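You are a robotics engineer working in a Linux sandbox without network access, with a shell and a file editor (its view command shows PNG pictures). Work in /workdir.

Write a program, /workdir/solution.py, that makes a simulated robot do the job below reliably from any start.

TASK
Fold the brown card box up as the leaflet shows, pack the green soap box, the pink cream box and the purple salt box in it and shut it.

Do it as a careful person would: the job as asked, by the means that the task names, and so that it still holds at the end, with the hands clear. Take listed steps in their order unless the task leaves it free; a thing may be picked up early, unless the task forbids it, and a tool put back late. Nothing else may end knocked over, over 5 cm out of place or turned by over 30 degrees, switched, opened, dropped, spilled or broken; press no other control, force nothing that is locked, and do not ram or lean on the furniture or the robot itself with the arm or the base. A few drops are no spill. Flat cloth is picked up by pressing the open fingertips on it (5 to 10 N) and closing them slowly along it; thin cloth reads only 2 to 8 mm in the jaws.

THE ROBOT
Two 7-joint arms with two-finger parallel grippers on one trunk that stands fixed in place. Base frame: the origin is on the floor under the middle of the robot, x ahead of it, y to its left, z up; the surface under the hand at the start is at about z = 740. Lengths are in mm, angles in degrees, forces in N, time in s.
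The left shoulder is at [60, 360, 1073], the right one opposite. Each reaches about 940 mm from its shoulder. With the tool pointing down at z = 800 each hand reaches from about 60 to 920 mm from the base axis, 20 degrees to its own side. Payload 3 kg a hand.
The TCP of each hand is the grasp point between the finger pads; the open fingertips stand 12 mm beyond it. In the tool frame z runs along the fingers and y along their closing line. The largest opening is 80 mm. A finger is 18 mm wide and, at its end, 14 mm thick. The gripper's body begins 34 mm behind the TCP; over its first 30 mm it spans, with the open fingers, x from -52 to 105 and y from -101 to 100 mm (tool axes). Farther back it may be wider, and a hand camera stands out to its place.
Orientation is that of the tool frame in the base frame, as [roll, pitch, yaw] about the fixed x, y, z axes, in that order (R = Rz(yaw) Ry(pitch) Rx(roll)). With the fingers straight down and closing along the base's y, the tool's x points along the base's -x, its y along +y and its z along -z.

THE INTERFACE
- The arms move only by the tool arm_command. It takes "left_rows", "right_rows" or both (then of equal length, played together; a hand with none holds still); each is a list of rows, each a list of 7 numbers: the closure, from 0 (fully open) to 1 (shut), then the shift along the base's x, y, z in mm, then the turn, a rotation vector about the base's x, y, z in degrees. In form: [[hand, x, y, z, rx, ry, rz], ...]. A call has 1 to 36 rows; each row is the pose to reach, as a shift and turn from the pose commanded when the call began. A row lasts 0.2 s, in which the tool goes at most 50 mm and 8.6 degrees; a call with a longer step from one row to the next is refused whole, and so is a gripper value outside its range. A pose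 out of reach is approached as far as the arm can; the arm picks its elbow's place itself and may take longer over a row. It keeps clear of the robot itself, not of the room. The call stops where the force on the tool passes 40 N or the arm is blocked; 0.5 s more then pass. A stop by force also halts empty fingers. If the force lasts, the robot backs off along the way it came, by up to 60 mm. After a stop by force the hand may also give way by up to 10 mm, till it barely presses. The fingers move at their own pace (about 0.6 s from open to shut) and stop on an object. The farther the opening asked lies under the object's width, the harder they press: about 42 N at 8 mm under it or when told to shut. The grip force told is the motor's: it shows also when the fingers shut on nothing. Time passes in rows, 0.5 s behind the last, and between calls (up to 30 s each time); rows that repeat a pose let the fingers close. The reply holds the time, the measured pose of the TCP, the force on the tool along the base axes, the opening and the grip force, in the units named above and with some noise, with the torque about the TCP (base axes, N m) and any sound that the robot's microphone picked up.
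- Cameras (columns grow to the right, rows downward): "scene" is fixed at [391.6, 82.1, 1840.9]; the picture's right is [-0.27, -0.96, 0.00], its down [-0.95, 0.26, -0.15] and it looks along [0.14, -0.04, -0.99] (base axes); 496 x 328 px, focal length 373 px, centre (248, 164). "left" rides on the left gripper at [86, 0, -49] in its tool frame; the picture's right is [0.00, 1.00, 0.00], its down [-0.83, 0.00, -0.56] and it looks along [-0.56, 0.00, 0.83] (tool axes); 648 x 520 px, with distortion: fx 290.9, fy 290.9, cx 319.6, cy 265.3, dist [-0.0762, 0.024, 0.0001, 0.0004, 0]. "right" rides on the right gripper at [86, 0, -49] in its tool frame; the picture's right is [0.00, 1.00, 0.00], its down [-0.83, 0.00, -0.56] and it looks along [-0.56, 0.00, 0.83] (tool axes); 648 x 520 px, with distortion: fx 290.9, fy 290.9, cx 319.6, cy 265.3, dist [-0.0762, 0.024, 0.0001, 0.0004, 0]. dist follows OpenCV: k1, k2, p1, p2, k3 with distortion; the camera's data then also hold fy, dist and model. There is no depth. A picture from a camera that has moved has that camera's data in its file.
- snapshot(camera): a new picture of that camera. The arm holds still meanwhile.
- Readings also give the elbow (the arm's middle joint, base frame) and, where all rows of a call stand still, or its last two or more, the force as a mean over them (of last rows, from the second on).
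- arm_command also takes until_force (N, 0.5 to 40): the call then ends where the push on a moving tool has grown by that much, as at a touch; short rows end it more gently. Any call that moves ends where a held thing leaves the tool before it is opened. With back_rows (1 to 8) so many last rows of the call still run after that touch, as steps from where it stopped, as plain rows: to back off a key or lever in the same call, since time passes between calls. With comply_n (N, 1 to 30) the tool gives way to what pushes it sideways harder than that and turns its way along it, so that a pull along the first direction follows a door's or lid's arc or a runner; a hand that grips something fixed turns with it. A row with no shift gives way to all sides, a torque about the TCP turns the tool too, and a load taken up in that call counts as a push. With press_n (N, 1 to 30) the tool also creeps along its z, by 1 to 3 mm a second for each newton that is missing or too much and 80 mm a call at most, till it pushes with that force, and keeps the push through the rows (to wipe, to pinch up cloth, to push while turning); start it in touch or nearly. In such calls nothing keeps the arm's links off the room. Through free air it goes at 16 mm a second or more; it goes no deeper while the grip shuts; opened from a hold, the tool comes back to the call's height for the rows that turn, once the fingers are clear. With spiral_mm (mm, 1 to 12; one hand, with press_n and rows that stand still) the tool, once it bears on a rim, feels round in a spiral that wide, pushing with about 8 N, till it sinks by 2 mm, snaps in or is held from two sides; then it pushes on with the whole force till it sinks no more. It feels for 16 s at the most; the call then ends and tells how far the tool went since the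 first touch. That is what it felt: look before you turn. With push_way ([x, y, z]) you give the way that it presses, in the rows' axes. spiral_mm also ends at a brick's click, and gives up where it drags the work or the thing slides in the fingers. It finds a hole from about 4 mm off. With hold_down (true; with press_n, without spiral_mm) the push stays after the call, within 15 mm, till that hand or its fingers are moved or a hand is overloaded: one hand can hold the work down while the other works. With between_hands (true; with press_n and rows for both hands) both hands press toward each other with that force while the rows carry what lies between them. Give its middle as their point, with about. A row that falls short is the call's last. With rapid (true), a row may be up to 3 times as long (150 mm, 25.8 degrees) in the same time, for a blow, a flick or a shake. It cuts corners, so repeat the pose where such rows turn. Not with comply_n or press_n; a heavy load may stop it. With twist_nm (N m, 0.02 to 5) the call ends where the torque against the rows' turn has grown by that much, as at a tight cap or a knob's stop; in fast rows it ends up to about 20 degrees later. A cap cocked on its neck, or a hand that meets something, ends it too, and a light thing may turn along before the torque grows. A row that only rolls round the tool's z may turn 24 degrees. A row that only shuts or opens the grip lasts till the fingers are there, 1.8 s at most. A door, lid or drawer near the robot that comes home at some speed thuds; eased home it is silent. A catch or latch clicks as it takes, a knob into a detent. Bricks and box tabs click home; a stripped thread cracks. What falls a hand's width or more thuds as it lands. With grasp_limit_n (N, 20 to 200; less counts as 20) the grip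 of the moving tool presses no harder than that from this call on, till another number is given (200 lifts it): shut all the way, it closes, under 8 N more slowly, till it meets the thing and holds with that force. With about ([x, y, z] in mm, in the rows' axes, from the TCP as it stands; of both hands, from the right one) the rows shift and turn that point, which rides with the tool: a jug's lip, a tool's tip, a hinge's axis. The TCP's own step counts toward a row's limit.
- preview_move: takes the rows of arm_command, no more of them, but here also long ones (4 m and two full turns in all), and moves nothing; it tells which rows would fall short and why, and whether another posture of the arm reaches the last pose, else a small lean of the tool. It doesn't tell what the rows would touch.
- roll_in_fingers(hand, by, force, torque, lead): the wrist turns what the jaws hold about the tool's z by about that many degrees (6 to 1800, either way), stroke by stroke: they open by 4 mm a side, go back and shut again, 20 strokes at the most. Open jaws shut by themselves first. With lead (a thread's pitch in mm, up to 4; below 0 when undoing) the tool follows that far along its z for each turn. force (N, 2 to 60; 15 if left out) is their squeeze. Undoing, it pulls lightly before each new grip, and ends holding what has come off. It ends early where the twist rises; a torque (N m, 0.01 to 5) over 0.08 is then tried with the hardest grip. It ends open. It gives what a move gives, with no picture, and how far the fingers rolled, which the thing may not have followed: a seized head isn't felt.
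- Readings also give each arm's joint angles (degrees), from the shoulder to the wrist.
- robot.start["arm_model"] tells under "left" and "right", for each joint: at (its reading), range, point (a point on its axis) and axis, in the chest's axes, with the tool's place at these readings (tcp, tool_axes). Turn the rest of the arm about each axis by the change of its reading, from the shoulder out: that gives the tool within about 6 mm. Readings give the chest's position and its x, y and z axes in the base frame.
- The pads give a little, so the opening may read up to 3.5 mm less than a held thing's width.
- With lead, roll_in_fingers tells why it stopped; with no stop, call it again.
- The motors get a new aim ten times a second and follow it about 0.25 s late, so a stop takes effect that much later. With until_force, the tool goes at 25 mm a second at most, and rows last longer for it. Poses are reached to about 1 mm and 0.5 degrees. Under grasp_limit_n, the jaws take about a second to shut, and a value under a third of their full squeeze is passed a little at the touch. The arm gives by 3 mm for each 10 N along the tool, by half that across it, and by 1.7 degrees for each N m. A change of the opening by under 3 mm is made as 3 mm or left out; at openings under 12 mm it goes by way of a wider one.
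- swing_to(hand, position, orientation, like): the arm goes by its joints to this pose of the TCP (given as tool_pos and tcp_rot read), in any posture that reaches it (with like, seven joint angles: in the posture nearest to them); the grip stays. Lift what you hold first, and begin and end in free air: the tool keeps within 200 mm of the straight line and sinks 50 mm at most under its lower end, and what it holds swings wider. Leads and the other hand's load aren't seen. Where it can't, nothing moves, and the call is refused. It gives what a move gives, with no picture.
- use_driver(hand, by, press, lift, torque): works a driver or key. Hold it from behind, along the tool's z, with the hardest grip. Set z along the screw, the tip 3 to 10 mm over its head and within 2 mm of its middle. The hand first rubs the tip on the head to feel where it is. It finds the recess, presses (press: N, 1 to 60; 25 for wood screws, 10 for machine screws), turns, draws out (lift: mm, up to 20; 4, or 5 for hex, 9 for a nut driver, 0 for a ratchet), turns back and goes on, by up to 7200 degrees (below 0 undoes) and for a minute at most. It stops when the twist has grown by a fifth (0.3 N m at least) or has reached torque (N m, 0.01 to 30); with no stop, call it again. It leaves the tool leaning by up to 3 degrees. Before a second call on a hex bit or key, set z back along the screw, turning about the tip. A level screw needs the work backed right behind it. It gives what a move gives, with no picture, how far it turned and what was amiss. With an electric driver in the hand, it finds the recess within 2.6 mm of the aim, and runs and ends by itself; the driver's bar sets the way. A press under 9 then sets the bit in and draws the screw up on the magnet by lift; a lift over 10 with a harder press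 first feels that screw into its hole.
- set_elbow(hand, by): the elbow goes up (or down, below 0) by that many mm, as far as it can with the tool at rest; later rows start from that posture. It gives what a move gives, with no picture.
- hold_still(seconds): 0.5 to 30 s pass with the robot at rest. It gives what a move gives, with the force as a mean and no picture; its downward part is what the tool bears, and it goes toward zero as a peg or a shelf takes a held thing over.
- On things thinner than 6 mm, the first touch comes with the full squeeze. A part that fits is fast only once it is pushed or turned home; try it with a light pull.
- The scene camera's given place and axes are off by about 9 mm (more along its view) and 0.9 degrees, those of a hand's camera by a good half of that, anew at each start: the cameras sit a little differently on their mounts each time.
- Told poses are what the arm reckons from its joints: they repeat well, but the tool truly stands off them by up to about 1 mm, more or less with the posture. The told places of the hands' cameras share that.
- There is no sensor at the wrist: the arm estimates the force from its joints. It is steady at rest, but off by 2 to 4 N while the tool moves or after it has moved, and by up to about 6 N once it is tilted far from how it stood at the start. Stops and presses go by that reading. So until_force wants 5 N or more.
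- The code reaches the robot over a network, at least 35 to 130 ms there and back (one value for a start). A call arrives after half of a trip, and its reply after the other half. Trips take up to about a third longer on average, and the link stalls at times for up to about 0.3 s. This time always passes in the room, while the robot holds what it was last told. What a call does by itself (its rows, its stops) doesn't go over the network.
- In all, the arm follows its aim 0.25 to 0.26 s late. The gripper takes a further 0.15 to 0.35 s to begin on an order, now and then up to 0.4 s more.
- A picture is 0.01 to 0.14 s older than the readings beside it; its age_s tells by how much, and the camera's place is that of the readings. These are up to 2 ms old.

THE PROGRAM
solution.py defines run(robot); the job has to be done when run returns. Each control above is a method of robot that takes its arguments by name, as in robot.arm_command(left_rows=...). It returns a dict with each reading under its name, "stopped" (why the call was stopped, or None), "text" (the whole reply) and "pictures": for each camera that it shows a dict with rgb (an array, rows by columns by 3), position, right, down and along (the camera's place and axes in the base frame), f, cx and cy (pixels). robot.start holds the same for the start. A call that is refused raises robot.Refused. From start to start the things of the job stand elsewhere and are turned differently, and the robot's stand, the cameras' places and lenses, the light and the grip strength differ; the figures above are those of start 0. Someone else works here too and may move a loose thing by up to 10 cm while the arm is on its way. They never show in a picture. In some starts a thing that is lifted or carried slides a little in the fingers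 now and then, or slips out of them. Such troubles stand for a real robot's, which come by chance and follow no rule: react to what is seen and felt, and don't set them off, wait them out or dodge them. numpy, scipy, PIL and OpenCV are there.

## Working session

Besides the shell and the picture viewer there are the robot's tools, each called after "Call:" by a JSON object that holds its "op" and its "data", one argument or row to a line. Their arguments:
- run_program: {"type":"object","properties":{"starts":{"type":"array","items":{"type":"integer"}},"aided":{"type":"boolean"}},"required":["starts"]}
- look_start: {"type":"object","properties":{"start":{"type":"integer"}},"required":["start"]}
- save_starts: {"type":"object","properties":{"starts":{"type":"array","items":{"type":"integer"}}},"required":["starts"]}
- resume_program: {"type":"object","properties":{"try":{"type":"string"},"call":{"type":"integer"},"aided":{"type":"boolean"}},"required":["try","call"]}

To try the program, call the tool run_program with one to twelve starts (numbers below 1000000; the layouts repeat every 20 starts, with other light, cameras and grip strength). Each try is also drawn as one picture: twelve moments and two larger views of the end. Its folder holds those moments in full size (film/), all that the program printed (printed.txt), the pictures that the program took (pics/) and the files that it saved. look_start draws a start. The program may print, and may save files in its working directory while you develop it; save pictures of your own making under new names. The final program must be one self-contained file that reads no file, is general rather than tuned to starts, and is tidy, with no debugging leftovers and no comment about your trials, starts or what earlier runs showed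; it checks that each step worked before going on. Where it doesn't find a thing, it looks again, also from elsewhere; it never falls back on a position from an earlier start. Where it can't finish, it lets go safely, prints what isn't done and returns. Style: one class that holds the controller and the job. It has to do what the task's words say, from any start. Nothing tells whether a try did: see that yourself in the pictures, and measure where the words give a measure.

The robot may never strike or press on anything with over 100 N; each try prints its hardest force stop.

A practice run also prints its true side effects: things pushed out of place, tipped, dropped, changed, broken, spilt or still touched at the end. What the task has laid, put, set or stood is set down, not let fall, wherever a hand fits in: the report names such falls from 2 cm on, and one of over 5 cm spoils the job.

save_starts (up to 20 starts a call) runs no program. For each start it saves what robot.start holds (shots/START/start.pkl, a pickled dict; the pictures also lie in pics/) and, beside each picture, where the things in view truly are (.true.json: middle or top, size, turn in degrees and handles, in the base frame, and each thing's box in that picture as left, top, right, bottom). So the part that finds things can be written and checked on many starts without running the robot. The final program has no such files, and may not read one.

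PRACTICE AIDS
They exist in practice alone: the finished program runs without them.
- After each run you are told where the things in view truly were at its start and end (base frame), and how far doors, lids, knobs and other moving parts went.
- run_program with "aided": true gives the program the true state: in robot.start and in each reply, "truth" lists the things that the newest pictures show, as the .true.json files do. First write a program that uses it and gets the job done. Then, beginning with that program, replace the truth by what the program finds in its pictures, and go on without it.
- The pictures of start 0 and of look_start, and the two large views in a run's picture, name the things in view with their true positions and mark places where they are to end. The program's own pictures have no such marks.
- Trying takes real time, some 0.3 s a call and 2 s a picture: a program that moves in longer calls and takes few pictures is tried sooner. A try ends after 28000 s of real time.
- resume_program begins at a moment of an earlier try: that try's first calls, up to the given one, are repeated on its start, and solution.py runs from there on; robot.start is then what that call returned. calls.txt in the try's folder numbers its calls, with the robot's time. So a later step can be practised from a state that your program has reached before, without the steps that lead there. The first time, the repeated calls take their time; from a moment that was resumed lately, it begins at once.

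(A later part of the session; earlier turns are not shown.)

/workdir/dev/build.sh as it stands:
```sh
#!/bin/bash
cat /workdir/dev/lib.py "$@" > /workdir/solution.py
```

```bash
cd /workdir; cat > dev/lib.py <<'E'
import numpy as np, json, time
from scipy.spatial.transform import Rotation as Rot
H=('left','right')
def V(*a): return np.array(a,float)
def sind(a): return np.sin(np.radians(a))
def cosd(a): return np.cos(np.radians(a))
def Rz(a): return Rot.from_euler('z',a,degrees=True)
def rot(a): return Rot.from_euler('xyz',[a[2]+180,a[1],a[0]],degrees=True)   # a = heading, tilt, roll
SHORT={'left side':'LS','right side':'RS','left front ear':'LFE','right front ear':'RFE','left back ear':'LBE','right back ear':'RBE','front wall':'FW','wall top':'WT','inner wall':'IW','back wall':'BW','lid':'LID','left lid wing':'LW','right lid wing':'RW','lid flap':'FL'}
class C:
    def __init__(s,robot):
        s.r=robot; s.o=robot.start; s.T={}
        s.q={'left':V(0,0,0,105,0,0),'right':V(0,0,0,255,0,0)};s.g={}
        for h in H: s.sync(h); s.g[h]=min(1,max(0,round(1-s.o[h+'_finger_gap']/80,2)))
        s.truth(s.o); s.bo=V(0,0,0); s.yaw=0; s.bR=Rz(0)
    def truth(s,o):
        s.fresh=set()
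        for t in o.get('truth') or []: s.T[t['name']]=t; s.fresh.add(t['name'])
    def frame(s,x=None,y=None,yaw=None):
        if x is None:
            b=s.T['brown card box']; A=[(0,0)]; B=[b['centre'][:2]]
            for k,q in {'left side':(-86.5,0),'right side':(86.5,0),'front wall':(0,-91.5),'back wall':(0,91.5)}.items():
                if 'brown card box '+k in s.fresh: A.append(q); B.append(s.T['brown card box '+k]['pivot'][:2])
            A=V(*A)@[1,1j]; B=V(*B)@[1,1j]
            z=((B-B.mean())*np.conj(A-A.mean())).sum()+8000*np.exp(1j*np.radians(b['yaw'])); z/=abs(z); o=B.mean()-z*A.mean()
            x,y,yaw=o.real,o.imag,np.degrees(np.angle(z)); print('frame',round(x,1),round(y,1),round(yaw,2))
        s.bo=V(x,y,740); s.yaw=yaw; s.bR=Rz(yaw)
    def meas(s,h):
        r,p,y=s.o[h+'_tcp_rot']; y+=360*round((s.q[h][3]-y)/360)
        return V(*s.o[h+'_tool_pos'],y,p,r%360-180)
    def sync(s,h): s.q[h]=s.meas(h)
    def W(s,p,a,off=(0,0,12)):
        a=V(*a,0,0)[:3]+[s.yaw,0,0]
        return V(*(s.bo+s.bR.apply(p)-rot(a).apply(off)),*a)
    def tip(s,h,off=(0,0,12)):
        q=s.meas(h); return s.bR.inv().apply(q[:3]+rot(q[3:]).apply(off)-s.bo)
    def force(s,h): return s.bR.inv().apply(s.o[h+'_ft_force'])
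    def ang(s,k):
        return s.T['brown card box '+{v:n for n,v in SHORT.items()}[k]]['now']
    def angles(s):
        a=' '.join(f"{v}={s.T['brown card box '+k]['now']:.0f}" for k,v in SHORT.items() if 'brown card box '+k in s.fresh and abs(s.T['brown card box '+k]['now'])>0.9)
        b=s.T.get('brown card box')
        return a+(f" box={b['centre'][0]:.0f},{b['centre'][1]:.0f},{b['centre'][2]:.0f} y{b['yaw']:.0f} t{b['tilt']}" if 'brown card box' in s.fresh else '')
    def log(s,tag,hs=H):
        f=lambda v:','.join(f'{x:.1f}' for x in v)
        if isinstance(hs,str): hs=[hs]
        print(f"[{s.o['t']:.0f}] {tag}:",' '.join(f"{h[0].upper()} {f(s.tip(h))} F {f(s.force(h))}" for h in hs),s.angles(),(s.o['stopped'] or '')[:90], *[l for l in s.o['text'].split('\n') if 'sound' in l or 'heard' in l or 'short' in l])
    def snap(s,cam):
        o=s.r.snapshot(camera=cam); s.truth(o); return o['pictures'][cam]
    def wait(s,t=0.5): s.o=s.r.hold_still(seconds=t); s.truth(s.o)
    def move(s,left=None,right=None,step=40,turn=7,**kw):
        "each: list of q or (q,g) world waypoints"
        ways={h:[t if isinstance(t,tuple) else (t,None) for t in w] for h,w in (('left',left),('right',right)) if w is not None}
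        n=max(len(w) for w in ways.values()); rows={h:[] for h in ways}
        cur={h:(s.q[h],s.g[h]) for h in ways}
        for i in range(n):
            seg={}
            for h,w in ways.items():
                q,g=w[min(i,len(w)-1)]; seg[h]=(q-cur[h][0],cur[h][1] if g is None else g)
            m=max(int(max(np.linalg.norm(d[:3])/step,np.linalg.norm(d[3:])/turn)-1e-6)+1 for d,g in seg.values())
            for h,(d,g) in seg.items():
                rows[h]+=[(cur[h][0]+d*k/m,g) for k in range(1,m+1)]; cur[h]=rows[h][-1]
        N=len(next(iter(rows.values()))); i=0
        while i<N:
            j=i+1
            while j<N and j-i<36 and all(np.abs(rows[h][j][0]-s.q[h])[3:].sum()<150 for h in ways): j+=1
            a={h+'_rows':[[float(g),*map(float,(q-s.q[h])[:3]),*map(float,(rot(q[3:])*rot(s.q[h][3:]).inv()).as_rotvec(degrees=True))] for q,g in rows[h][i:j]] for h in ways}
            s.o=s.r.arm_command(**a,**kw); s.truth(s.o)
            for h in ways: s.q[h],s.g[h]=rows[h][j-1]
            short='out of reach' in s.o['text']
            if s.o['stopped'] or short:
                for h in ways: s.sync(h)
                if short or 'as much as was asked' not in s.o['stopped']:
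                    s.log('!!'); print(s.o['text'].split('\n')[-1]); raise SystemExit
                break
            i=j
        return s.o
    def go(s,h,*pts,**kw):
        off=kw.pop('off',(0,0,12))
        return s.move(**{h:[(s.W(t[0],t[1],off),t[2] if len(t)>2 else None) for t in pts]},**kw)
    def rel(s,h,d,**kw):
        return s.move(**{h:[s.q[h]+V(*s.bR.apply(d),0,0,0)]},**kw)
def run(robot):
    try: job(C(robot))
    except SystemExit: pass
E
cat > dev/e3.py <<'E'
def job(c):
    c.frame()
    Rh=(360,15); off=(0,14,12); R=(90,12); Y=78
    c.move(left=[(c.W(V(-152,Y,260),R,off),1)],right=[(c.W(V(-25,-255,260),Rh),1)]); c.log('above')
    c.move(left=[c.W(V(-152,Y,8),R,off)],right=[c.W(V(-25,-155,110),Rh)]); c.log('above')
    c.go('right',(V(-25,-55,10),Rh))
    c.go('right',(V(-25,-55,-1),Rh),step=4); c.log('press')
    c.go('left',(V(-150,Y,2.0),R),off=off,step=3); c.log('near')
    for x in (-144,-142,-141,-140,-139,-138):
        c.go('left',(V(x,Y,2.0),R),off=off); c.log(f'x{x}','left')
        if c.force('left')[0]<-4.5: break
    r=-86.5-x
    def arc(th): return V(-86.5-r*cosd(th)-1.5*sind(th),Y,2+58*sind(th)-th*0.12)
    for th in (10,20,30,45):
        c.go('left',(arc(th-5),R),(arc(th),R),off=off,step=3); c.log(f'th{th}')
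    c.snap('left'); c.log('pic','left')
    c.rel('left',(-25,0,0)); c.log('off','left')
    c.wait(1); c.log('wait','left')
E
dev/build.sh dev/e3.py
```

```text
(no output)
```

Call:
{"op": "run_program", "data": {
  "starts": [15],
  "aided": true
}}

```text
start 15: the program ran to its end; ended at 23 s after 16 calls; force stops 0; side effects: post box is still touched; picture: runs/009_start15/film.png
truly, at the start (base frame, mm): brown card box middle [584.0, 67.0, 741.0], turned 1.0 degrees; green soap box middle [480.0, -239.0, 751.0], turned 173.0 degrees; brown card box inside top [584.0, 69.0, 743.0], turned 1.0 degrees; pink cream box middle [620.0, -201.0, 751.0], turned 9.0 degrees; purple salt box middle [636.0, -338.0, 751.0], turned -67.0 degrees; brown card box back wall middle [582.0, 188.0, 741.0], turned to -0.0 degrees (shut 90.0, open 0.0); brown card box right back ear middle [697.0, 187.0, 741.0], turned to 0.0 degrees (shut 90.0, open 0.0); brown card box lid middle [580.0, 303.0, 741.0], turned to 0.0 degrees (shut 90.0, open 0.0); brown card box right lid wing middle [685.0, 309.0, 741.0], turned to 0.0 degrees (shut 90.0, open 0.0); brown card box right side middle [700.0, 69.0, 741.0], turned to -0.0 degrees (shut 90.0, open 0.0); leaflet middle [875.0, 302.0, 873.0], turned -96.0 degrees; brown card box left back ear middle [466.0, 183.0, 741.0], turned to 0.0 degrees (shut 90.0, open 0.0); brown card box left lid wing middle [475.0, 305.0, 741.0], turned to 0.0 degrees (shut 90.0, open 0.0); brown card box left side middle [468.0, 65.0, 741.0], turned to 0.0 degrees (shut 90.0, open 0.0); brown card box lid flap middle [578.0, 414.0, 741.0], turned to 0.0 degrees (shut 90.0, open 0.0); brown card box front wall middle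 [586.0, -54.0, 741.0], turned to -0.0 degrees (shut 90.0, open 0.0)
truly, at the end (base frame, mm): brown card box middle [587.0, 68.0, 741.0], turned 1.0 degrees; green soap box middle [480.0, -239.0, 751.0], turned 173.0 degrees; brown card box inside top [587.0, 70.0, 743.0], turned 1.0 degrees; pink cream box middle [620.0, -201.0, 751.0], turned 9.0 degrees; purple salt box middle [636.0, -338.0, 751.0], turned -67.0 degrees; brown card box front wall middle [588.0, -53.0, 741.0], turned to 0.0 degrees (shut 90.0, open 0.0); brown card box left back ear middle [470.0, 184.0, 742.0], turned to 0.0 degrees (shut 90.0, open 0.0); brown card box wall top middle [588.0, -85.0, 742.0], turned to -0.0 degrees (shut 90.0, open 0.0); brown card box left side middle [471.0, 67.0, 742.0], turned to 0.3 degrees (shut 90.0, open 0.0); brown card box left front ear middle [472.0, -51.0, 742.0], turned to 0.0 degrees (shut 90.0, open 0.0); brown card box inner wall middle [588.0, -117.0, 742.0], turned to -0.0 degrees (shut 90.0, open 0.0); brown card box right side middle [702.0, 69.0, 742.0], turned to 0.0 degrees (shut 90.0, open 0.0); brown card box right front ear middle [703.0, -49.0, 742.0], turned to 0.0 degrees (shut 90.0, open 0.0); brown card box back wall middle [585.0, 189.0, 741.0], turned to 0.0 degrees (shut 90.0, open 0.0); brown card box left lid wing middle [479.0, 307.0, 742.0], turned to 0.0 degrees (shut 90.0, open 0.0); brown card box lid middle [584.0, 304.0, 742.0], turned to -0.0 degrees (shut 90.0, open 0.0)
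truly, parts that move: brown card box back wall turns from 90 (shut) to 0 (open) degrees: -0 at the start, -0 to -0 on the way, 0 at the end; brown card box right back ear turns from 90 (shut) to 0 (open) degrees: 0 at the start, 0 to 0 on the way, 0 at the end; brown card box lid turns from 90 (shut) to 0 (open) degrees: 0 at the start, 0 to 0 on the way, -0 at the end; brown card box right lid wing turns from 90 (shut) to 0 (open) degrees: 0 at the start, 0 to 0 on the way, 0 at the end; brown card box right side turns from 90 (shut) to 0 (open) degrees: -0 at the start, -0 to -0 on the way, 0 at the end; brown card box left back ear turns from 90 (shut) to 0 (open) degrees: 0 at the start, 0 to 0 on the way, 0 at the end; brown card box left lid wing turns from 90 (shut) to 0 (open) degrees: 0 at the start, 0 to 0 on the way, 0 at the end; brown card box left side turns from 90 (shut) to 0 (open) degrees: 0 at the start, 0 to 0.3 on the way, 0.3 at the end
frame 584.2 67.4 1.1
[6] above: L -165.9,77.7,260.1 F 1.8,-0.5,0.9 R -24.7,-255.4,260.3 F -0.2,-3.1,0.4  box=584,67,741 y1 t0 
[8] above: L -166.0,78.3,8.2 F 1.3,-0.1,0.6 R -25.7,-155.0,110.7 F 0.4,-1.2,-0.7  box=584,67,741 y1 t0 
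[11] press: L -165.7,77.8,7.9 F 1.1,-0.6,-0.6 R -24.6,-54.4,5.2 F -4.8,-3.8,13.9  box=585,68,741 y1 t0 
[12] near: L -164.3,77.9,1.9 F -0.4,0.3,0.7 R -24.6,-54.4,5.2 F -4.5,-3.0,13.8  box=585,68,741 y1 t0 
[13] x-144: L -158.2,78.4,2.2 F -1.3,-0.5,0.3  box=585,68,741 y1 t0 
[14] x-142: L -156.4,78.1,2.3 F -3.8,0.4,0.7  box=585,68,741 y1 t0 
[15] x-141: L -155.9,78.2,2.3 F -5.3,0.5,3.0  box=585,68,741 y1 t0 
[16] th10: L -153.7,78.1,11.1 F -0.8,-0.3,0.1 R -23.5,-54.2,5.2 F -2.3,0.0,11.1  box=587,68,741 y1 t0 
[18] th20: L -152.1,77.5,18.9 F -0.6,0.7,0.2 R -23.5,-54.2,5.2 F -2.5,0.1,11.7  box=587,68,741 y1 t0 
[19] th30: L -148.2,77.5,27.3 F -0.7,0.2,0.2 R -23.5,-54.2,5.2 F -2.0,0.1,11.3  box=587,68,741 y1 t0 
[20] th45: L -140.3,77.4,37.8 F -0.4,-1.0,0.1 R -23.5,-54.2,5.2 F -2.3,-0.3,11.7  box=587,68,741 y1 t0 
[20] pic: L -140.3,77.4,37.8 F -0.4,-1.0,0.1  box=587,68,741 y1 t0 
[21] off: L -164.8,78.5,37.7 F 1.6,-1.6,0.9  box=587,68,741 y1 t0 
[23] wait: L -164.8,78.4,37.6 F 1.7,-1.6,1.0  box=587,68,741 y1 t0
```

```bash
cd /workdir; cat > dev/e3.py <<'E'
def job(c):
    c.frame()
    off=(0,14,12); R=(90,0,0); Y=78
    c.rel('right',(0,0,-4)); c.log('press')
    way=c.bR.apply([1,0,0]).tolist()
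    def arc(th,r=58.5,dz=0.1): return V(-86.5-r*cosd(th)-1.5*sind(th),Y,0.6+58*sind(th)-th*dz)
    c.go('left',(V(-150,Y,8),R),off=off); c.log('near')
    c.go('left',(V(-148,Y,0.7),R),off=off,step=3); c.log('near')
    c.go('left',(V(-146,Y,0.7),R),(V(-146,Y,0.7),R),(V(-146,Y,0.7),R),off=off,press_n=6,push_way=way); c.log('pressn'); print(c.o['text'].split('\n')[-1])
    c.sync('left'); p0=c.tip('left',off); 
    c.go('left',*[(arc(t)-arc(0)+p0,R) for t in range(2,31,2)],off=off,press_n=6,push_way=way); c.log('lift'); print(c.o['text'].split('\n')[-1])
    c.sync('left'); p0=c.tip('left',off); 
    c.go('left',*[(arc(t)-arc(30)+p0,R) for t in range(33,46,3)],off=off); c.log('lift')
    c.rel('left',(-25,0,0)); c.log('off','left')
    c.wait(1); c.log('wait','left')
E
dev/build.sh dev/e3.py; head -9 runs/009*/calls.txt
```

```text
1 4.4 s arm_command
2 6.4 s arm_command
3 8.4 s arm_command
4 9.8 s arm_command
5 10.9 s arm_command
6 12.2 s arm_command
7 13.1 s arm_command
8 13.9 s arm_command
9 14.7 s arm_command
```

Call:
{"op": "resume_program", "data": {
  "try": "009_start15",
  "call": 5,
  "aided": true
}}

```text
start 15: the program ran to its end; ended at 23 s after 8 calls; force stops 0; side effects: post box is still touched; picture: runs/010_start15/film.png
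truly, at the start (base frame, mm): brown card box middle [584.0, 67.0, 741.0], turned 1.0 degrees; green soap box middle [480.0, -239.0, 751.0], turned 173.0 degrees; brown card box inside top [584.0, 69.0, 743.0], turned 1.0 degrees; pink cream box middle [620.0, -201.0, 751.0], turned 9.0 degrees; purple salt box middle [636.0, -338.0, 751.0], turned -67.0 degrees; brown card box back wall middle [582.0, 188.0, 741.0], turned to -0.0 degrees (shut 90.0, open 0.0); brown card box right back ear middle [697.0, 187.0, 741.0], turned to 0.0 degrees (shut 90.0, open 0.0); brown card box lid middle [580.0, 303.0, 741.0], turned to 0.0 degrees (shut 90.0, open 0.0); brown card box right lid wing middle [685.0, 309.0, 741.0], turned to 0.0 degrees (shut 90.0, open 0.0); brown card box right side middle [700.0, 69.0, 741.0], turned to -0.0 degrees (shut 90.0, open 0.0); leaflet middle [875.0, 302.0, 873.0], turned -96.0 degrees; brown card box left back ear middle [466.0, 183.0, 741.0], turned to 0.0 degrees (shut 90.0, open 0.0); brown card box left lid wing middle [475.0, 305.0, 741.0], turned to 0.0 degrees (shut 90.0, open 0.0); brown card box left side middle [468.0, 65.0, 741.0], turned to 0.0 degrees (shut 90.0, open 0.0); brown card box lid flap middle [578.0, 414.0, 741.0], turned to 0.0 degrees (shut 90.0, open 0.0); brown card box front wall middle [586.0, -54.0, 741.0], turned to -0.0 degrees (shut 90.0, open 0.0)
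truly, at the end (base frame, mm): brown card box middle [586.0, 68.0, 741.0], turned 1.0 degrees; green soap box middle [480.0, -239.0, 751.0], turned 173.0 degrees; brown card box inside top [586.0, 70.0, 743.0], turned 1.0 degrees; pink cream box middle [620.0, -201.0, 751.0], turned 9.0 degrees; purple salt box middle [636.0, -338.0, 751.0], turned -67.0 degrees; brown card box front wall middle [588.0, -53.0, 741.0], turned to 0.0 degrees (shut 90.0, open 0.0); brown card box left back ear middle [469.0, 184.0, 742.0], turned to 0.0 degrees (shut 90.0, open 0.0); brown card box left side middle [471.0, 66.0, 742.0], turned to 0.1 degrees (shut 90.0, open 0.0); brown card box wall top middle [589.0, -85.0, 742.0], turned to -0.0 degrees (shut 90.0, open 0.0); brown card box left front ear middle [473.0, -51.0, 742.0], turned to 0.0 degrees (shut 90.0, open 0.0); brown card box inner wall middle [589.0, -117.0, 742.0], turned to -0.0 degrees (shut 90.0, open 0.0); brown card box right side middle [702.0, 70.0, 742.0], turned to 0.0 degrees (shut 90.0, open 0.0); brown card box right front ear middle [704.0, -48.0, 742.0], turned to 0.0 degrees (shut 90.0, open 0.0); brown card box back wall middle [585.0, 189.0, 741.0], turned to 0.0 degrees (shut 90.0, open 0.0); brown card box left lid wing middle [478.0, 306.0, 742.0], turned to 0.0 degrees (shut 90.0, open 0.0); brown card box right back ear middle [700.0, 188.0, 742.0], turned to 0.0 degrees (shut 90.0, open 0.0)
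truly, parts that move: brown card box back wall turns from 90 (shut) to 0 (open) degrees: -0 at the start, -0 to -0 on the way, 0 at the end; brown card box right back ear turns from 90 (shut) to 0 (open) degrees: 0 at the start, 0 to 0 on the way, 0 at the end; brown card box lid turns from 90 (shut) to 0 (open) degrees: 0 at the start, 0 to 0 on the way, -0 at the end; brown card box right lid wing turns from 90 (shut) to 0 (open) degrees: 0 at the start, 0 to 0 on the way, 0 at the end; brown card box right side turns from 90 (shut) to 0 (open) degrees: -0 at the start, -0 to -0 on the way, 0 at the end; brown card box left back ear turns from 90 (shut) to 0 (open) degrees: 0 at the start, 0 to 0 on the way, 0 at the end; brown card box left lid wing turns from 90 (shut) to 0 (open) degrees: 0 at the start, 0 to 0 on the way, 0 at the end; brown card box left side turns from 90 (shut) to 0 (open) degrees: 0 at the start, 0 to 0.1 on the way, 0.1 at the end
frame 584.8 67.6 1.1
[12] press: L -166.6,77.5,8.3 F 1.1,-0.5,-0.6 R -25.1,-54.4,5.3 F -8.0,-5.5,22.1  box=585,68,741 y1 t0 
[13] near: L -164.7,78.6,8.1 F -0.4,-0.1,0.1 R -25.0,-54.3,5.3 F -6.7,-3.5,20.7  box=585,68,741 y1 t0 
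[14] near: L -162.6,77.8,0.4 F -0.9,0.1,1.6 R -24.9,-54.3,5.3 F -8.3,-5.6,22.6  box=585,68,741 y1 t0 
[15] pressn: L -158.2,77.9,1.3 F -1.2,-1.2,-0.1 R -24.9,-54.2,5.3 F -8.1,-5.4,22.6  box=585,68,741 y1 t0 
chest axes: [[1.0, 0.0, 0.0006], [0.0, 1.0, 0.0001], [-0.0006, -0.0001, 1.0]]
[19] lift: L -143.7,77.8,26.1 F -1.3,0.5,0.9 R -23.6,-54.0,5.0 F -4.3,-2.3,20.3  box=586,68,741 y1 t0 
chest axes: [[1.0, 0.0, 0.0005], [0.0, 1.0, 0.0], [-0.0005, 0.0, 1.0]]
[20] lift: L -134.3,78.1,37.4 F -0.8,-1.5,0.1 R -23.5,-54.0,5.0 F -4.8,-2.2,21.1  box=586,68,741 y1 t0 
[21] off: L -159.2,78.2,37.3 F 1.3,-0.0,1.0  box=586,68,741 y1 t0 
[23] wait: L -159.4,78.2,37.5 F 1.2,-0.1,0.8  box=586,68,741 y1 t0
```

```bash
cd /workdir; cat > dev/e3.py <<'E'
def job(c):
    c.frame()
    off=(0,14,12); R=(90,0,0); Y=78
    def arc(th,r=58.5,dz=0.1): return V(-86.5-r*cosd(th)-1.5*sind(th),Y,0.3+58*sind(th)-th*dz)
    for pre in (5,7):
        c.go('left',(V(-149,Y,6),R),(V(-149,Y,-0.3),R),off=off,step=10); c.log('down','left')
        c.go('left',(V(-145+pre,Y,-0.3),R),off=off,step=2); c.log('push')
        c.go('left',*[(arc(t,58.5-pre),R) for t in (2,5,8,12)],off=off); c.log('lift')
        if c.ang('LS')>5: break
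    for th in (20,30,45):
        c.go('left',*[(arc(t,58.5-pre),R) for t in (th-5,th)],off=off); c.log('lift')
    c.rel('left',(-25,0,0)); c.log('off','left')
    c.wait(1); c.log('wait','left')
E
dev/build.sh dev/e3.py; head -9 runs/010*/calls.txt
```

```text
1 4.4 s arm_command
2 6.4 s arm_command
3 8.4 s arm_command
4 9.8 s arm_command
5 10.9 s arm_command
6 11.8 s arm_command
7 12.8 s arm_command
8 13.9 s arm_command
9 15.1 s arm_command
```

Call:
{"op": "resume_program", "data": {
  "try": "010_start15",
  "call": 7,
  "aided": true
}}

```text
start 15: the program ran to its end; ended at 15 s after 2 calls; force stops 1, the hardest at 40 N; side effects: post box is still touched; picture: runs/011_start15/film.png
truly, at the start (base frame, mm): brown card box middle [584.0, 67.0, 741.0], turned 1.0 degrees; green soap box middle [480.0, -239.0, 751.0], turned 173.0 degrees; brown card box inside top [584.0, 69.0, 743.0], turned 1.0 degrees; pink cream box middle [620.0, -201.0, 751.0], turned 9.0 degrees; purple salt box middle [636.0, -338.0, 751.0], turned -67.0 degrees; brown card box back wall middle [582.0, 188.0, 741.0], turned to -0.0 degrees (shut 90.0, open 0.0); brown card box right back ear middle [697.0, 187.0, 741.0], turned to 0.0 degrees (shut 90.0, open 0.0); brown card box lid middle [580.0, 303.0, 741.0], turned to 0.0 degrees (shut 90.0, open 0.0); brown card box right lid wing middle [685.0, 309.0, 741.0], turned to 0.0 degrees (shut 90.0, open 0.0); brown card box right side middle [700.0, 69.0, 741.0], turned to -0.0 degrees (shut 90.0, open 0.0); leaflet middle [875.0, 302.0, 873.0], turned -96.0 degrees; brown card box left back ear middle [466.0, 183.0, 741.0], turned to 0.0 degrees (shut 90.0, open 0.0); brown card box left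 lid wing middle [475.0, 305.0, 741.0], turned to 0.0 degrees (shut 90.0, open 0.0); brown card box left side middle [468.0, 65.0, 741.0], turned to 0.0 degrees (shut 90.0, open 0.0); brown card box lid flap middle [578.0, 414.0, 741.0], turned to 0.0 degrees (shut 90.0, open 0.0); brown card box front wall middle [586.0, -54.0, 741.0], turned to -0.0 degrees (shut 90.0, open 0.0)
truly, at the end (base frame, mm): brown card box middle [585.0, 68.0, 741.0], turned 1.0 degrees; green soap box middle [480.0, -239.0, 751.0], turned 173.0 degrees; brown card box inside top [585.0, 70.0, 743.0], turned 1.0 degrees; pink cream box middle [620.0, -201.0, 751.0], turned 9.0 degrees; purple salt box middle [636.0, -338.0, 751.0], turned -67.0 degrees; brown card box left back ear middle [468.0, 183.0, 742.0], turned to 0.0 degrees (shut 90.0, open 0.0); brown card box front wall middle [587.0, -53.0, 741.0], turned to 0.0 degrees (shut 90.0, open 0.0); brown card box left side middle [470.0, 66.0, 741.0], turned to -0.0 degrees (shut 90.0, open 0.0); brown card box wall top middle [588.0, -85.0, 741.0], turned to -0.0 degrees (shut 90.0, open 0.0); brown card box left front ear middle [472.0, -52.0, 741.0], turned to 0.0 degrees (shut 90.0, open 0.0); brown card box inner wall middle [589.0, -117.0, 741.0], turned to -0.0 degrees (shut 90.0, open 0.0); brown card box right side middle [701.0, 70.0, 742.0], turned to 0.0 degrees (shut 90.0, open 0.0); brown card box right front ear middle [703.0, -48.0, 742.0], turned to 0.0 degrees (shut 90.0, open 0.0); brown card box back wall middle [583.0, 189.0, 742.0], turned to 0.0 degrees (shut 90.0, open 0.0); brown card box left lid wing middle [476.0, 306.0, 742.0], turned to 0.0 degrees (shut 90.0, open 0.0); brown card box right back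 ear middle [699.0, 188.0, 742.0], turned to 0.0 degrees (shut 90.0, open 0.0)
truly, parts that move: brown card box back wall turns from 90 (shut) to 0 (open) degrees: -0 at the start, -0 to -0 on the way, 0 at the end; brown card box right back ear turns from 90 (shut) to 0 (open) degrees: 0 at the start, 0 to 0 on the way, 0 at the end; brown card box lid turns from 90 (shut) to 0 (open) degrees: 0 at the start, 0 to 0 on the way, 0 at the end; brown card box right lid wing turns from 90 (shut) to 0 (open) degrees: 0 at the start, 0 to 0 on the way, 0 at the end; brown card box right side turns from 90 (shut) to 0 (open) degrees: -0 at the start, -0 to -0 on the way, 0 at the end; brown card box left back ear turns from 90 (shut) to 0 (open) degrees: 0 at the start, 0 to 0 on the way, 0 at the end; brown card box left lid wing turns from 90 (shut) to 0 (open) degrees: 0 at the start, 0 to 0 on the way, 0 at the end; brown card box left side turns from 90 (shut) to 0 (open) degrees: 0 at the start, 0 to 0 on the way, -0 at the end
frame 584.8 67.6 1.1
[14] down: L -164.1,77.2,-0.2 F -0.7,0.1,3.3  box=585,68,741 y1 t0 
[15] !!: L -160.8,77.4,0.2 F 0.9,-1.3,1.3 R -24.8,-54.3,5.7 F -2.4,-1.4,3.4  box=585,68,741 y1 t0 stopped in row 4 (left hand): the force on the tool passed its limit at 40 N (the readings
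stopped in row 4 (left hand): the force on the tool passed its limit at 40 N (the readings are from after the stop); the commanded pose is now the measured one
```

```bash
cd /workdir; cat > dev/e3.py <<'E'
def job(c):
    c.frame()
    off=(0,14,12); R=(90,0,0); Y=78
    def arc(th,r=58.5,dz=0.1): return V(-86.5-r*cosd(th)-1.5*sind(th),Y,0.6+58*sind(th)-th*dz)
    for pre in (5,7):
        c.go('left',(V(-147,Y,6),R),(V(-147,Y,1),R),off=off,step=10); c.log('down','left')
        for x in (-143,-141.5,-145+pre):
            c.go('left',(V(x,Y,0.8),R),off=off,step=2); c.log('push')
        c.go('left',*[(arc(t,58.5-pre),R) for t in (2,5,8,12)],off=off); c.log('lift')
        if c.ang('LS')>5: break
    for th in (20,30,45):
        c.go('left',*[(arc(t,58.5-pre),R) for t in (th-5,th)],off=off); c.log('lift')
    c.rel('left',(-25,0,0)); c.log('off','left')
    c.wait(1); c.log('wait','left')
E
dev/build.sh dev/e3.py
```

```text
(no output)
```

Call:
{"op": "resume_program", "data": {
  "try": "010_start15",
  "call": 7,
  "aided": true
}}

```text
start 15: the program ran to its end; ended at 29 s after 15 calls; force stops 0; side effects: post box is still touched; picture: runs/012_start15/film.png
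truly, at the start (base frame, mm): brown card box middle [584.0, 67.0, 741.0], turned 1.0 degrees; green soap box middle [480.0, -239.0, 751.0], turned 173.0 degrees; brown card box inside top [584.0, 69.0, 743.0], turned 1.0 degrees; pink cream box middle [620.0, -201.0, 751.0], turned 9.0 degrees; purple salt box middle [636.0, -338.0, 751.0], turned -67.0 degrees; brown card box back wall middle [582.0, 188.0, 741.0], turned to -0.0 degrees (shut 90.0, open 0.0); brown card box right back ear middle [697.0, 187.0, 741.0], turned to 0.0 degrees (shut 90.0, open 0.0); brown card box lid middle [580.0, 303.0, 741.0], turned to 0.0 degrees (shut 90.0, open 0.0); brown card box right lid wing middle [685.0, 309.0, 741.0], turned to 0.0 degrees (shut 90.0, open 0.0); brown card box right side middle [700.0, 69.0, 741.0], turned to -0.0 degrees (shut 90.0, open 0.0); leaflet middle [875.0, 302.0, 873.0], turned -96.0 degrees; brown card box left back ear middle [466.0, 183.0, 741.0], turned to 0.0 degrees (shut 90.0, open 0.0); brown card box left lid wing middle [475.0, 305.0, 741.0], turned to 0.0 degrees (shut 90.0, open 0.0); brown card box left side middle [468.0, 65.0, 741.0], turned to 0.0 degrees (shut 90.0, open 0.0); brown card box lid flap middle [578.0, 414.0, 741.0], turned to 0.0 degrees (shut 90.0, open 0.0); brown card box front wall middle [586.0, -54.0, 741.0], turned to -0.0 degrees (shut 90.0, open 0.0)
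truly, at the end (base frame, mm): brown card box middle [588.0, 68.0, 741.0], turned 0.0 degrees; green soap box middle [480.0, -239.0, 751.0], turned 173.0 degrees; brown card box inside top [588.0, 70.0, 743.0], turned 0.0 degrees; pink cream box middle [620.0, -201.0, 751.0], turned 9.0 degrees; purple salt box middle [636.0, -338.0, 751.0], turned -67.0 degrees; brown card box front wall middle [589.0, -52.0, 741.0], turned to 0.0 degrees (shut 90.0, open 0.0); brown card box left back ear middle [472.0, 185.0, 742.0], turned to 0.0 degrees (shut 90.0, open 0.0); brown card box left side middle [473.0, 68.0, 741.0], turned to 0.0 degrees (shut 90.0, open 0.0); brown card box wall top middle [589.0, -85.0, 742.0], turned to -0.0 degrees (shut 90.0, open 0.0); brown card box left front ear middle [473.0, -50.0, 742.0], turned to 0.0 degrees (shut 90.0, open 0.0); brown card box inner wall middle [589.0, -117.0, 742.0], turned to -0.0 degrees (shut 90.0, open 0.0); brown card box right side middle [704.0, 69.0, 742.0], turned to 0.0 degrees (shut 90.0, open 0.0); brown card box right front ear middle [704.0, -49.0, 742.0], turned to 0.0 degrees (shut 90.0, open 0.0); brown card box back wall middle [588.0, 189.0, 741.0], turned to 0.0 degrees (shut 90.0, open 0.0); brown card box lid middle [587.0, 305.0, 742.0], turned to -0.0 degrees (shut 90.0, open 0.0); leaflet middle [875.0, 302.0, 873.0], turned -96.0 degrees
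truly, parts that move: brown card box back wall turns from 90 (shut) to 0 (open) degrees: -0 at the start, -0 to -0 on the way, 0 at the end; brown card box right back ear turns from 90 (shut) to 0 (open) degrees: 0 at the start, 0 to 0 on the way, 0 at the end; brown card box lid turns from 90 (shut) to 0 (open) degrees: 0 at the start, 0 to 0 on the way, -0 at the end; brown card box right lid wing turns from 90 (shut) to 0 (open) degrees: 0 at the start, 0 to 0 on the way, 0 at the end; brown card box right side turns from 90 (shut) to 0 (open) degrees: -0 at the start, -0 to -0 on the way, 0 at the end; brown card box left back ear turns from 90 (shut) to 0 (open) degrees: 0 at the start, 0 to 0 on the way, 0 at the end; brown card box left lid wing turns from 90 (shut) to 0 (open) degrees: 0 at the start, 0 to 0 on the way, 0 at the end; brown card box left side turns from 90 (shut) to 0 (open) degrees: 0 at the start, 0 to 9.1 on the way, 0 at the end
frame 584.8 67.6 1.1
[14] down: L -161.8,77.4,0.6 F -0.4,-0.2,1.3  box=585,68,741 y1 t0 
[15] push: L -157.3,77.6,1.1 F -2.2,-0.9,0.0 R -24.8,-54.2,5.3 F -7.6,-5.4,22.1  box=585,68,741 y1 t0 
[16] push: L -157.0,77.7,1.1 F -4.3,-0.3,2.5 R -24.6,-54.1,5.3 F -6.9,-4.9,22.0  box=585,68,741 y1 t0 
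[16] push: L -155.2,78.3,0.9 F -6.8,0.6,3.3 R -23.6,-54.0,5.0 F -3.8,-2.3,21.5  box=587,68,741 y1 t0 
[18] lift: L -153.2,78.1,10.7 F -0.5,0.0,-0.5 R -23.1,-53.9,5.0 F -2.8,-2.0,20.8  box=587,68,741 y1 t0 
[19] down: L -161.6,77.4,1.1 F 0.7,-0.4,2.4  box=587,68,741 y1 t0 
[20] push: L -156.9,77.7,0.5 F -0.8,-0.9,1.1 R -23.1,-53.9,5.0 F -3.1,-2.1,20.9  box=587,68,741 y1 t0 
[21] push: L -155.2,77.1,0.6 F -1.3,-0.8,0.6 R -23.1,-53.9,5.0 F -2.9,-2.0,21.0  box=587,68,741 y1 t0 
[22] push: L -154.3,77.6,0.4 F -6.2,-0.9,1.5 R -22.8,-54.0,5.0 F -1.7,-1.9,20.1  box=587,68,741 y1 t0 
[23] lift: L -152.7,78.1,9.8 F -3.3,-1.2,-2.6 R -22.5,-53.8,5.0 F -1.1,-1.9,20.0 LS=9 box=588,68,741 y0 t0 
[24] lift: L -149.4,77.5,18.2 F -0.2,-1.9,-0.4 R -22.4,-53.8,5.0 F -0.9,-1.8,20.1  box=588,68,741 y0 t0 
[25] lift: L -145.8,77.3,26.3 F -1.1,-1.3,0.8 R -22.4,-53.8,5.0 F -1.0,-1.9,20.2  box=588,68,741 y0 t0 
[26] lift: L -137.9,77.7,37.2 F -0.5,-0.3,0.7 R -22.4,-53.8,5.0 F -0.8,-1.5,19.8  box=588,68,741 y0 t0 
[27] off: L -162.9,77.3,37.0 F 2.8,-0.6,1.1  box=588,68,741 y0 t0 
[29] wait: L -162.7,77.3,37.0 F 2.8,-0.6,1.2  box=588,68,741 y0 t0
```

```bash
cd /workdir; cat > dev/e3.py <<'E'
def job(c):
    c.frame()
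    off=(0,14,12); R=(90,0,0); Y=78
    def arc(th,r=58.5,dz=0.1): return V(-86.5-r*cosd(th)-1.5*sind(th),Y,0.6+58*sind(th)-th*dz)
    c.rel('right',(-3,-1.5,-1.5)); c.log('bias')
    c.go('left',(V(-147,Y,6),R),(V(-147,Y,1),R),off=off,step=10); c.log('down','left')
    for x in (-143,-141,-139.5,-138,-136.5,-135):
        c.go('left',(V(x,Y,0.8),R),off=off,step=2); c.log('push')
        if c.force('left')[0]<-9: break
    r=-86.5-x
    c.go('left',*[(arc(t,r),R) for t in (2,5,8,12)],off=off); c.log('lift')
    for th in (20,30,45):
        c.go('left',*[(arc(t,r),R) for t in (th-5,th)],off=off); c.log('lift')
    c.rel('left',(-25,0,0)); c.log('off','left')
    c.wait(1); c.log('wait','left')
E
dev/build.sh dev/e3.py
```

```text
(no output)
```

Call:
{"op": "resume_program", "data": {
  "try": "010_start15",
  "call": 7,
  "aided": true
}}

```text
start 15: the program ran to its end; ended at 26 s after 13 calls; force stops 0; side effects: post box is still touched; picture: runs/013_start15/film.png
truly, at the start (base frame, mm): brown card box middle [584.0, 67.0, 741.0], turned 1.0 degrees; green soap box middle [480.0, -239.0, 751.0], turned 173.0 degrees; brown card box inside top [584.0, 69.0, 743.0], turned 1.0 degrees; pink cream box middle [620.0, -201.0, 751.0], turned 9.0 degrees; purple salt box middle [636.0, -338.0, 751.0], turned -67.0 degrees; brown card box back wall middle [582.0, 188.0, 741.0], turned to -0.0 degrees (shut 90.0, open 0.0); brown card box right back ear middle [697.0, 187.0, 741.0], turned to 0.0 degrees (shut 90.0, open 0.0); brown card box lid middle [580.0, 303.0, 741.0], turned to 0.0 degrees (shut 90.0, open 0.0); brown card box right lid wing middle [685.0, 309.0, 741.0], turned to 0.0 degrees (shut 90.0, open 0.0);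 brown card box right side middle [700.0, 69.0, 741.0], turned to -0.0 degrees (shut 90.0, open 0.0); leaflet middle [875.0, 302.0, 873.0], turned -96.0 degrees; brown card box left back ear middle [466.0, 183.0, 741.0], turned to 0.0 degrees (shut 90.0, open 0.0); brown card box left lid wing middle [475.0, 305.0, 741.0], turned to 0.0 degrees (shut 90.0, open 0.0); brown card box left side middle [468.0, 65.0, 741.0], turned to 0.0 degrees (shut 90.0, open 0.0); brown card box lid flap middle [578.0, 414.0, 741.0], turned to 0.0 degrees (shut 90.0, open 0.0); brown card box front wall middle [586.0, -54.0, 741.0], turned to -0.0 degrees (shut 90.0, open 0.0)
truly, at the end (base frame, mm): brown card box middle [588.0, 67.0, 741.0], turned 0.0 degrees; green soap box middle [480.0, -239.0, 751.0], turned 173.0 degrees; brown card box inside top [588.0, 69.0, 743.0], turned 0.0 degrees; pink cream box middle [620.0, -201.0, 751.0], turned 9.0 degrees; purple salt box middle [636.0, -338.0, 751.0], turned -67.0 degrees; brown card box front wall middle [587.0, -54.0, 741.0], turned to 0.0 degrees (shut 90.0, open 0.0); brown card box left back ear middle [474.0, 185.0, 744.0], turned to 0.0 degrees (shut 90.0, open 0.0); brown card box left side middle [473.0, 68.0, 744.0], turned to 4.9 degrees (shut 90.0, open 0.0); brown card box wall top middle [587.0, -86.0, 742.0], turned to -0.0 degrees (shut 90.0, open 0.0); brown card box left front ear middle [472.0, -50.0, 744.0], turned to 0.0 degrees (shut 90.0, open 0.0); brown card box inner wall middle [587.0, -118.0, 742.0], turned to -0.0 degrees (shut 90.0, open 0.0); brown card box right side middle [704.0, 66.0, 742.0], turned to 0.0 degrees (shut 90.0, open 0.0); brown card box right front ear middle [703.0, -52.0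, 742.0], turned to 0.0 degrees (shut 90.0, open 0.0); brown card box back wall middle [589.0, 188.0, 741.0], turned to 0.0 degrees (shut 90.0, open 0.0); brown card box lid middle [590.0, 303.0, 742.0], turned to -0.0 degrees (shut 90.0, open 0.0); leaflet middle [875.0, 302.0, 873.0], turned -96.0 degrees
truly, parts that move: brown card box back wall turns from 90 (shut) to 0 (open) degrees: -0 at the start, -0 to -0 on the way, 0 at the end; brown card box right back ear turns from 90 (shut) to 0 (open) degrees: 0 at the start, 0 to 0 on the way, 0 at the end; brown card box lid turns from 90 (shut) to 0 (open) degrees: 0 at the start, 0 to 0 on the way, -0 at the end; brown card box right lid wing turns from 90 (shut) to 0 (open) degrees: 0 at the start, 0 to 0 on the way, 0 at the end; brown card box right side turns from 90 (shut) to 0 (open) degrees: -0 at the start, -0 to -0 on the way, 0 at the end; brown card box left back ear turns from 90 (shut) to 0 (open) degrees: 0 at the start, 0 to 0 on the way, 0 at the end; brown card box left lid wing turns from 90 (shut) to 0 (open) degrees: 0 at the start, 0 to 0 on the way, 0 at the end; brown card box left side turns from 90 (shut) to 0 (open) degrees: 0 at the start, 0 to 23.3 on the way, 4.9 at the end
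frame 584.8 67.6 1.1
[14] bias: L -164.4,77.8,8.1 F -0.6,0.7,0.2 R -25.0,-54.3,5.2 F -1.7,-1.6,23.3  box=585,68,741 y1 t0 
[14] down: L -161.1,77.3,0.9 F -0.5,0.7,1.2  box=585,68,741 y1 t0 
[16] push: L -157.5,77.0,0.7 F -2.2,-0.2,0.1 R -25.0,-54.3,5.2 F -1.5,-1.9,23.4  box=585,68,741 y1 t0 
[16] push: L -157.0,77.4,0.6 F -6.4,0.7,0.5 R -24.8,-54.3,5.2 F -1.1,-1.7,23.1  box=585,68,741 y1 t0 
[17] push: L -156.2,77.9,0.5 F -6.7,0.7,0.7 R -24.5,-54.3,5.2 F -0.5,-1.2,22.7  box=586,68,741 y1 t0 
[18] push: L -154.5,78.4,0.7 F -8.8,1.7,1.9 R -24.2,-54.5,5.0 F 1.1,-1.3,21.9  box=587,67,741 y0 t0 
[19] push: L -153.4,78.8,0.5 F -10.0,3.4,3.3 R -23.8,-54.7,5.0 F 1.9,-1.4,21.8  box=587,67,741 y0 t0 
[20] lift: L -152.2,79.1,9.5 F -7.2,2.6,-2.4 R -23.7,-54.7,5.0 F 1.9,-1.6,21.9 LS=9 box=588,67,741 y0 t0 
[21] lift: L -151.0,79.0,15.9 F -5.6,3.0,-3.4 R -23.6,-54.7,5.0 F 2.1,-1.8,21.7 LS=15 box=588,67,741 y0 t0 
[22] lift: L -147.1,78.7,24.9 F -5.9,1.2,-2.5 R -23.5,-54.8,5.0 F 2.5,-1.8,21.5 LS=23 box=588,67,741 y0 t0 
[23] lift: L -136.9,77.3,36.9 F -0.3,0.2,1.1 R -23.4,-54.9,5.0 F 2.4,-1.8,21.4 LS=5 box=588,67,741 y0 t0 
[24] off: L -162.2,77.4,36.4 F 1.1,-1.9,1.0 LS=5 box=588,67,741 y0 t0 
[26] wait: L -162.1,77.5,36.4 F 1.2,-1.8,1.1 LS=5 box=588,67,741 y0 t0
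```

```bash
cd /workdir; cat > dev/e4.py <<'E'
def job(c):
    c.frame()
    off=(0,14,12); R=(90,10,0); Y=80
    def arc(th,pre=0):
        if th<=90: return V(-86.5-(58.5-pre)*cosd(th)-1.5*sind(th),Y,max(2,58.5*sind(th)-min(4+th*0.12,10)))
        return V(-86.5-48.5*cosd(th)-1.5*sind(th),Y,1.5+48.5*sind(th)-1.5*cosd(th))
    for top in (50,75,95,115,135):
        a=c.ang('LS')
        c.go('left',(arc(a)+V(-12,0,0),R),(arc(a)+V(-2,0,0),R),off=off,step=20)
        ths=list(np.arange(a,top-3,6))+[top]
        c.go('left',*[(arc(t,5*max(0,1-t/70)),R) for t in ths],off=off,step=6); c.log(f'to {top}')
        c.go('left',*[(arc(t,-4),R) for t in np.arange(top-10,top-50,-10)],off=off); c.log('back','left')
        c.wait(0.5); c.log('wait','left')
    c.wait(5); c.log('wait','left');c.wait(10); c.log('wait','left')
E
dev/build.sh dev/e4.py; tail -3 runs/013*/calls.txt
```

```text
18 23.2 s arm_command
19 24.0 s arm_command
20 25.6 s hold_still
```

Call:
{"op": "resume_program", "data": {
  "try": "013_start15",
  "call": 19,
  "aided": true
}}

```text
start 15: the program ran to its end; ended at 75 s after 22 calls; force stops 0; side effects: post box is still touched; post box left side is still touched; picture: runs/014_start15/film.png
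truly, at the start (base frame, mm): brown card box middle [584.0, 67.0, 741.0], turned 1.0 degrees; green soap box middle [480.0, -239.0, 751.0], turned 173.0 degrees; brown card box inside top [584.0, 69.0, 743.0], turned 1.0 degrees; pink cream box middle [620.0, -201.0, 751.0], turned 9.0 degrees; purple salt box middle [636.0, -338.0, 751.0], turned -67.0 degrees; brown card box back wall middle [582.0, 188.0, 741.0], turned to -0.0 degrees (shut 90.0, open 0.0); brown card box right back ear middle [697.0, 187.0, 741.0], turned to 0.0 degrees (shut 90.0, open 0.0); brown card box lid middle [580.0, 303.0, 741.0], turned to 0.0 degrees (shut 90.0, open 0.0); brown card box right lid wing middle [685.0, 309.0, 741.0], turned to 0.0 degrees (shut 90.0, open 0.0); brown card box right side middle [700.0, 69.0, 741.0], turned to -0.0 degrees (shut 90.0, open 0.0); leaflet middle [875.0, 302.0, 873.0], turned -96.0 degrees; brown card box left back ear middle [466.0, 183.0, 741.0], turned to 0.0 degrees (shut 90.0, open 0.0); brown card box left lid wing middle [475.0, 305.0, 741.0], turned to 0.0 degrees (shut 90.0, open 0.0); brown card box left side middle [468.0, 65.0, 741.0], turned to 0.0 degrees (shut 90.0, open 0.0); brown card box lid flap middle [578.0, 414.0, 741.0], turned to 0.0 degrees (shut 90.0, open 0.0); brown card box front wall middle [586.0, -54.0, 741.0], turned to -0.0 degrees (shut 90.0, open 0.0)
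truly, at the end (base frame, mm): brown card box middle [590.0, 66.0, 741.0], turned -1.0 degrees; green soap box middle [480.0, -239.0, 751.0], turned 173.0 degrees; brown card box inside top [590.0, 68.0, 743.0], turned -1.0 degrees; pink cream box middle [620.0, -201.0, 751.0], turned 9.0 degrees; purple salt box middle [636.0, -338.0, 751.0], turned -67.0 degrees; brown card box left back ear middle [506.0, 186.0, 770.0], turned to 0.0 degrees (shut 90.0, open 0.0); brown card box front wall middle [587.0, -54.0, 742.0], turned to 0.0 degrees (shut 90.0, open 0.0); brown card box left side middle [504.0, 69.0, 771.0], turned to 90.7 degrees (shut 90.0, open 0.0); brown card box left front ear middle [501.0, -49.0, 770.0], turned to 0.0 degrees (shut 90.0, open 0.0); brown card box wall top middle [586.0, -87.0, 742.0], turned to -0.0 degrees (shut 90.0, open 0.0); brown card box back wall middle [593.0, 187.0, 741.0], turned to 0.0 degrees (shut 90.0, open 0.0); brown card box inner wall middle [585.0, -119.0, 742.0], turned to -0.0 degrees (shut 90.0, open 0.0); brown card box right side middle [705.0, 64.0, 742.0], turned to 0.0 degrees (shut 90.0, open 0.0); brown card box right front ear middle [702.0, -54.0, 742.0], turned to 0.0 degrees (shut 90.0, open 0.0); brown card box left lid wing middle [491.0, 309.0, 742.0], turned to 0.0 degrees (shut 90.0, open 0.0); brown card box lid middle [596.0, 303.0, 742.0], turned to -0.0 degrees (shut 90.0, open 0.0)
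truly, parts that move: brown card box back wall turns from 90 (shut) to 0 (open) degrees: -0 at the start, -0 to -0 on the way, 0 at the end; brown card box right back ear turns from 90 (shut) to 0 (open) degrees: 0 at the start, 0 to 0 on the way, 0 at the end; brown card box lid turns from 90 (shut) to 0 (open) degrees: 0 at the start, 0 to 0 on the way, -0 at the end; brown card box right lid wing turns from 90 (shut) to 0 (open) degrees: 0 at the start, 0 to 0 on the way, 0 at the end; brown card box right side turns from 90 (shut) to 0 (open) degrees: -0 at the start, -0 to -0 on the way, 0 at the end; brown card box left back ear turns from 90 (shut) to 0 (open) degrees: 0 at the start, 0 to 0 on the way, 0 at the end; brown card box left lid wing turns from 90 (shut) to 0 (open) degrees: 0 at the start, 0 to 0 on the way, 0 at the end; brown card box left side turns from 90 (shut) to 0 (open) degrees: 0 at the start, 0 to 130.8 on the way, 90.7 at the end
frame 588.4 66.6 -0.26
[28] to 50: L -141.5,81.3,34.3 F -7.9,2.4,2.1 R -25.1,-54.6,4.9 F 4.2,-1.8,21.5 LS=39 box=590,66,741 y-1 t0 
[29] back: L -162.6,79.5,5.0 F 2.0,-0.1,3.2 LS=15 box=590,66,741 y-1 t0 
[30] wait: L -162.6,79.5,5.2 F 1.9,0.0,3.1 LS=15 box=590,66,741 y-1 t0 
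[34] to 75: L -118.8,79.4,49.0 F -6.9,-1.4,7.1 R -25.1,-54.6,4.9 F 3.9,-1.6,21.3 LS=68 box=590,66,741 y-1 t0 
[36] back: L -152.8,80.4,25.2 F 1.2,-1.1,1.5 LS=32 box=590,66,741 y-1 t0 
[37] wait: L -152.7,80.1,25.4 F 1.2,-1.2,1.5 LS=32 box=590,66,741 y-1 t0 
[42] to 95: L -98.0,79.2,50.9 F -5.1,-1.5,2.5 R -25.2,-54.6,4.9 F 3.5,-1.6,21.8 LS=90 box=590,66,741 y-1 t0 
[43] back: L -137.4,80.1,38.4 F 0.3,-2.0,1.9 LS=48 box=590,66,741 y-1 t0 
[44] wait: L -137.6,80.1,38.5 F 0.9,-1.2,1.4 LS=47 box=590,66,741 y-1 t0 
[49] to 115: L -82.1,79.7,48.0 F -4.3,-1.6,6.7 R -25.2,-54.6,4.9 F 3.4,-1.7,21.9 LS=109 box=590,66,741 y-1 t0 
[50] back: L -118.0,80.6,47.1 F 0.7,-1.1,1.3 LS=70 box=590,66,741 y-1 t0 
[52] wait: L -118.4,80.6,47.1 F 1.3,-0.3,1.3 LS=70 box=590,66,741 y-1 t0 
[56] to 135: L -66.8,79.6,38.9 F -2.0,-1.3,5.8 R -25.3,-54.5,4.9 F 3.1,-1.9,22.0 LS=131 box=590,66,741 y-1 t0 
[58] back: L -98.2,80.2,50.2 F 2.3,-2.8,1.3 LS=90 box=590,66,741 y-1 t0 
[59] wait: L -98.0,80.2,50.2 F 2.2,-3.0,1.2 LS=91 box=590,66,741 y-1 t0 
[64] wait: L -98.0,80.2,50.2 F 2.2,-2.8,1.3 LS=91 box=590,66,741 y-1 t0 
[75] wait: L -98.0,80.3,50.3 F 2.3,-2.5,1.2 LS=91 box=590,66,741 y-1 t0
```

```bash
cd /workdir; cat > dev/e4.py <<'E'
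def job(c):
    c.frame()
    off=(0,14,12); R=(90,10,0); Y=80
    def arc(th,pre=0):
        if th<=90: return V(-86.5-(58.5-pre)*cosd(th)-1.5*sind(th),Y,max(2,58.5*sind(th)-min(4+th*0.12,10)))
        return V(-86.5-48.5*cosd(th)-1.5*sind(th),Y,1.5+48.5*sind(th)-1.5*cosd(th))
    def release(top):
        c.go('left',*[(arc(t,-4),R) for t in np.arange(top-15,70,-15)],(V(-140,Y,48),R),off=off); c.log('back','left')
    release(90); c.wait(2); c.log('wait','left')
    for top,hold in ((135,0),(135,6),(155,0)):
        ths=list(np.arange(60,top-3,12))+[top]
        c.go('left',*[(arc(t),R) for t in ths],off=off,step=12); c.log(f'to {top}')
        if hold: c.wait(hold); c.log('held')
        release(top)
    c.wait(4); c.log('wait','left')
    c.snap('left');c.snap('right')
E
dev/build.sh dev/e4.py; tail -5 runs/014*/calls.txt
```

```text
37 56.5 s arm_command
38 57.9 s arm_command
39 59.0 s hold_still
40 64.5 s hold_still
41 75.1 s hold_still
```

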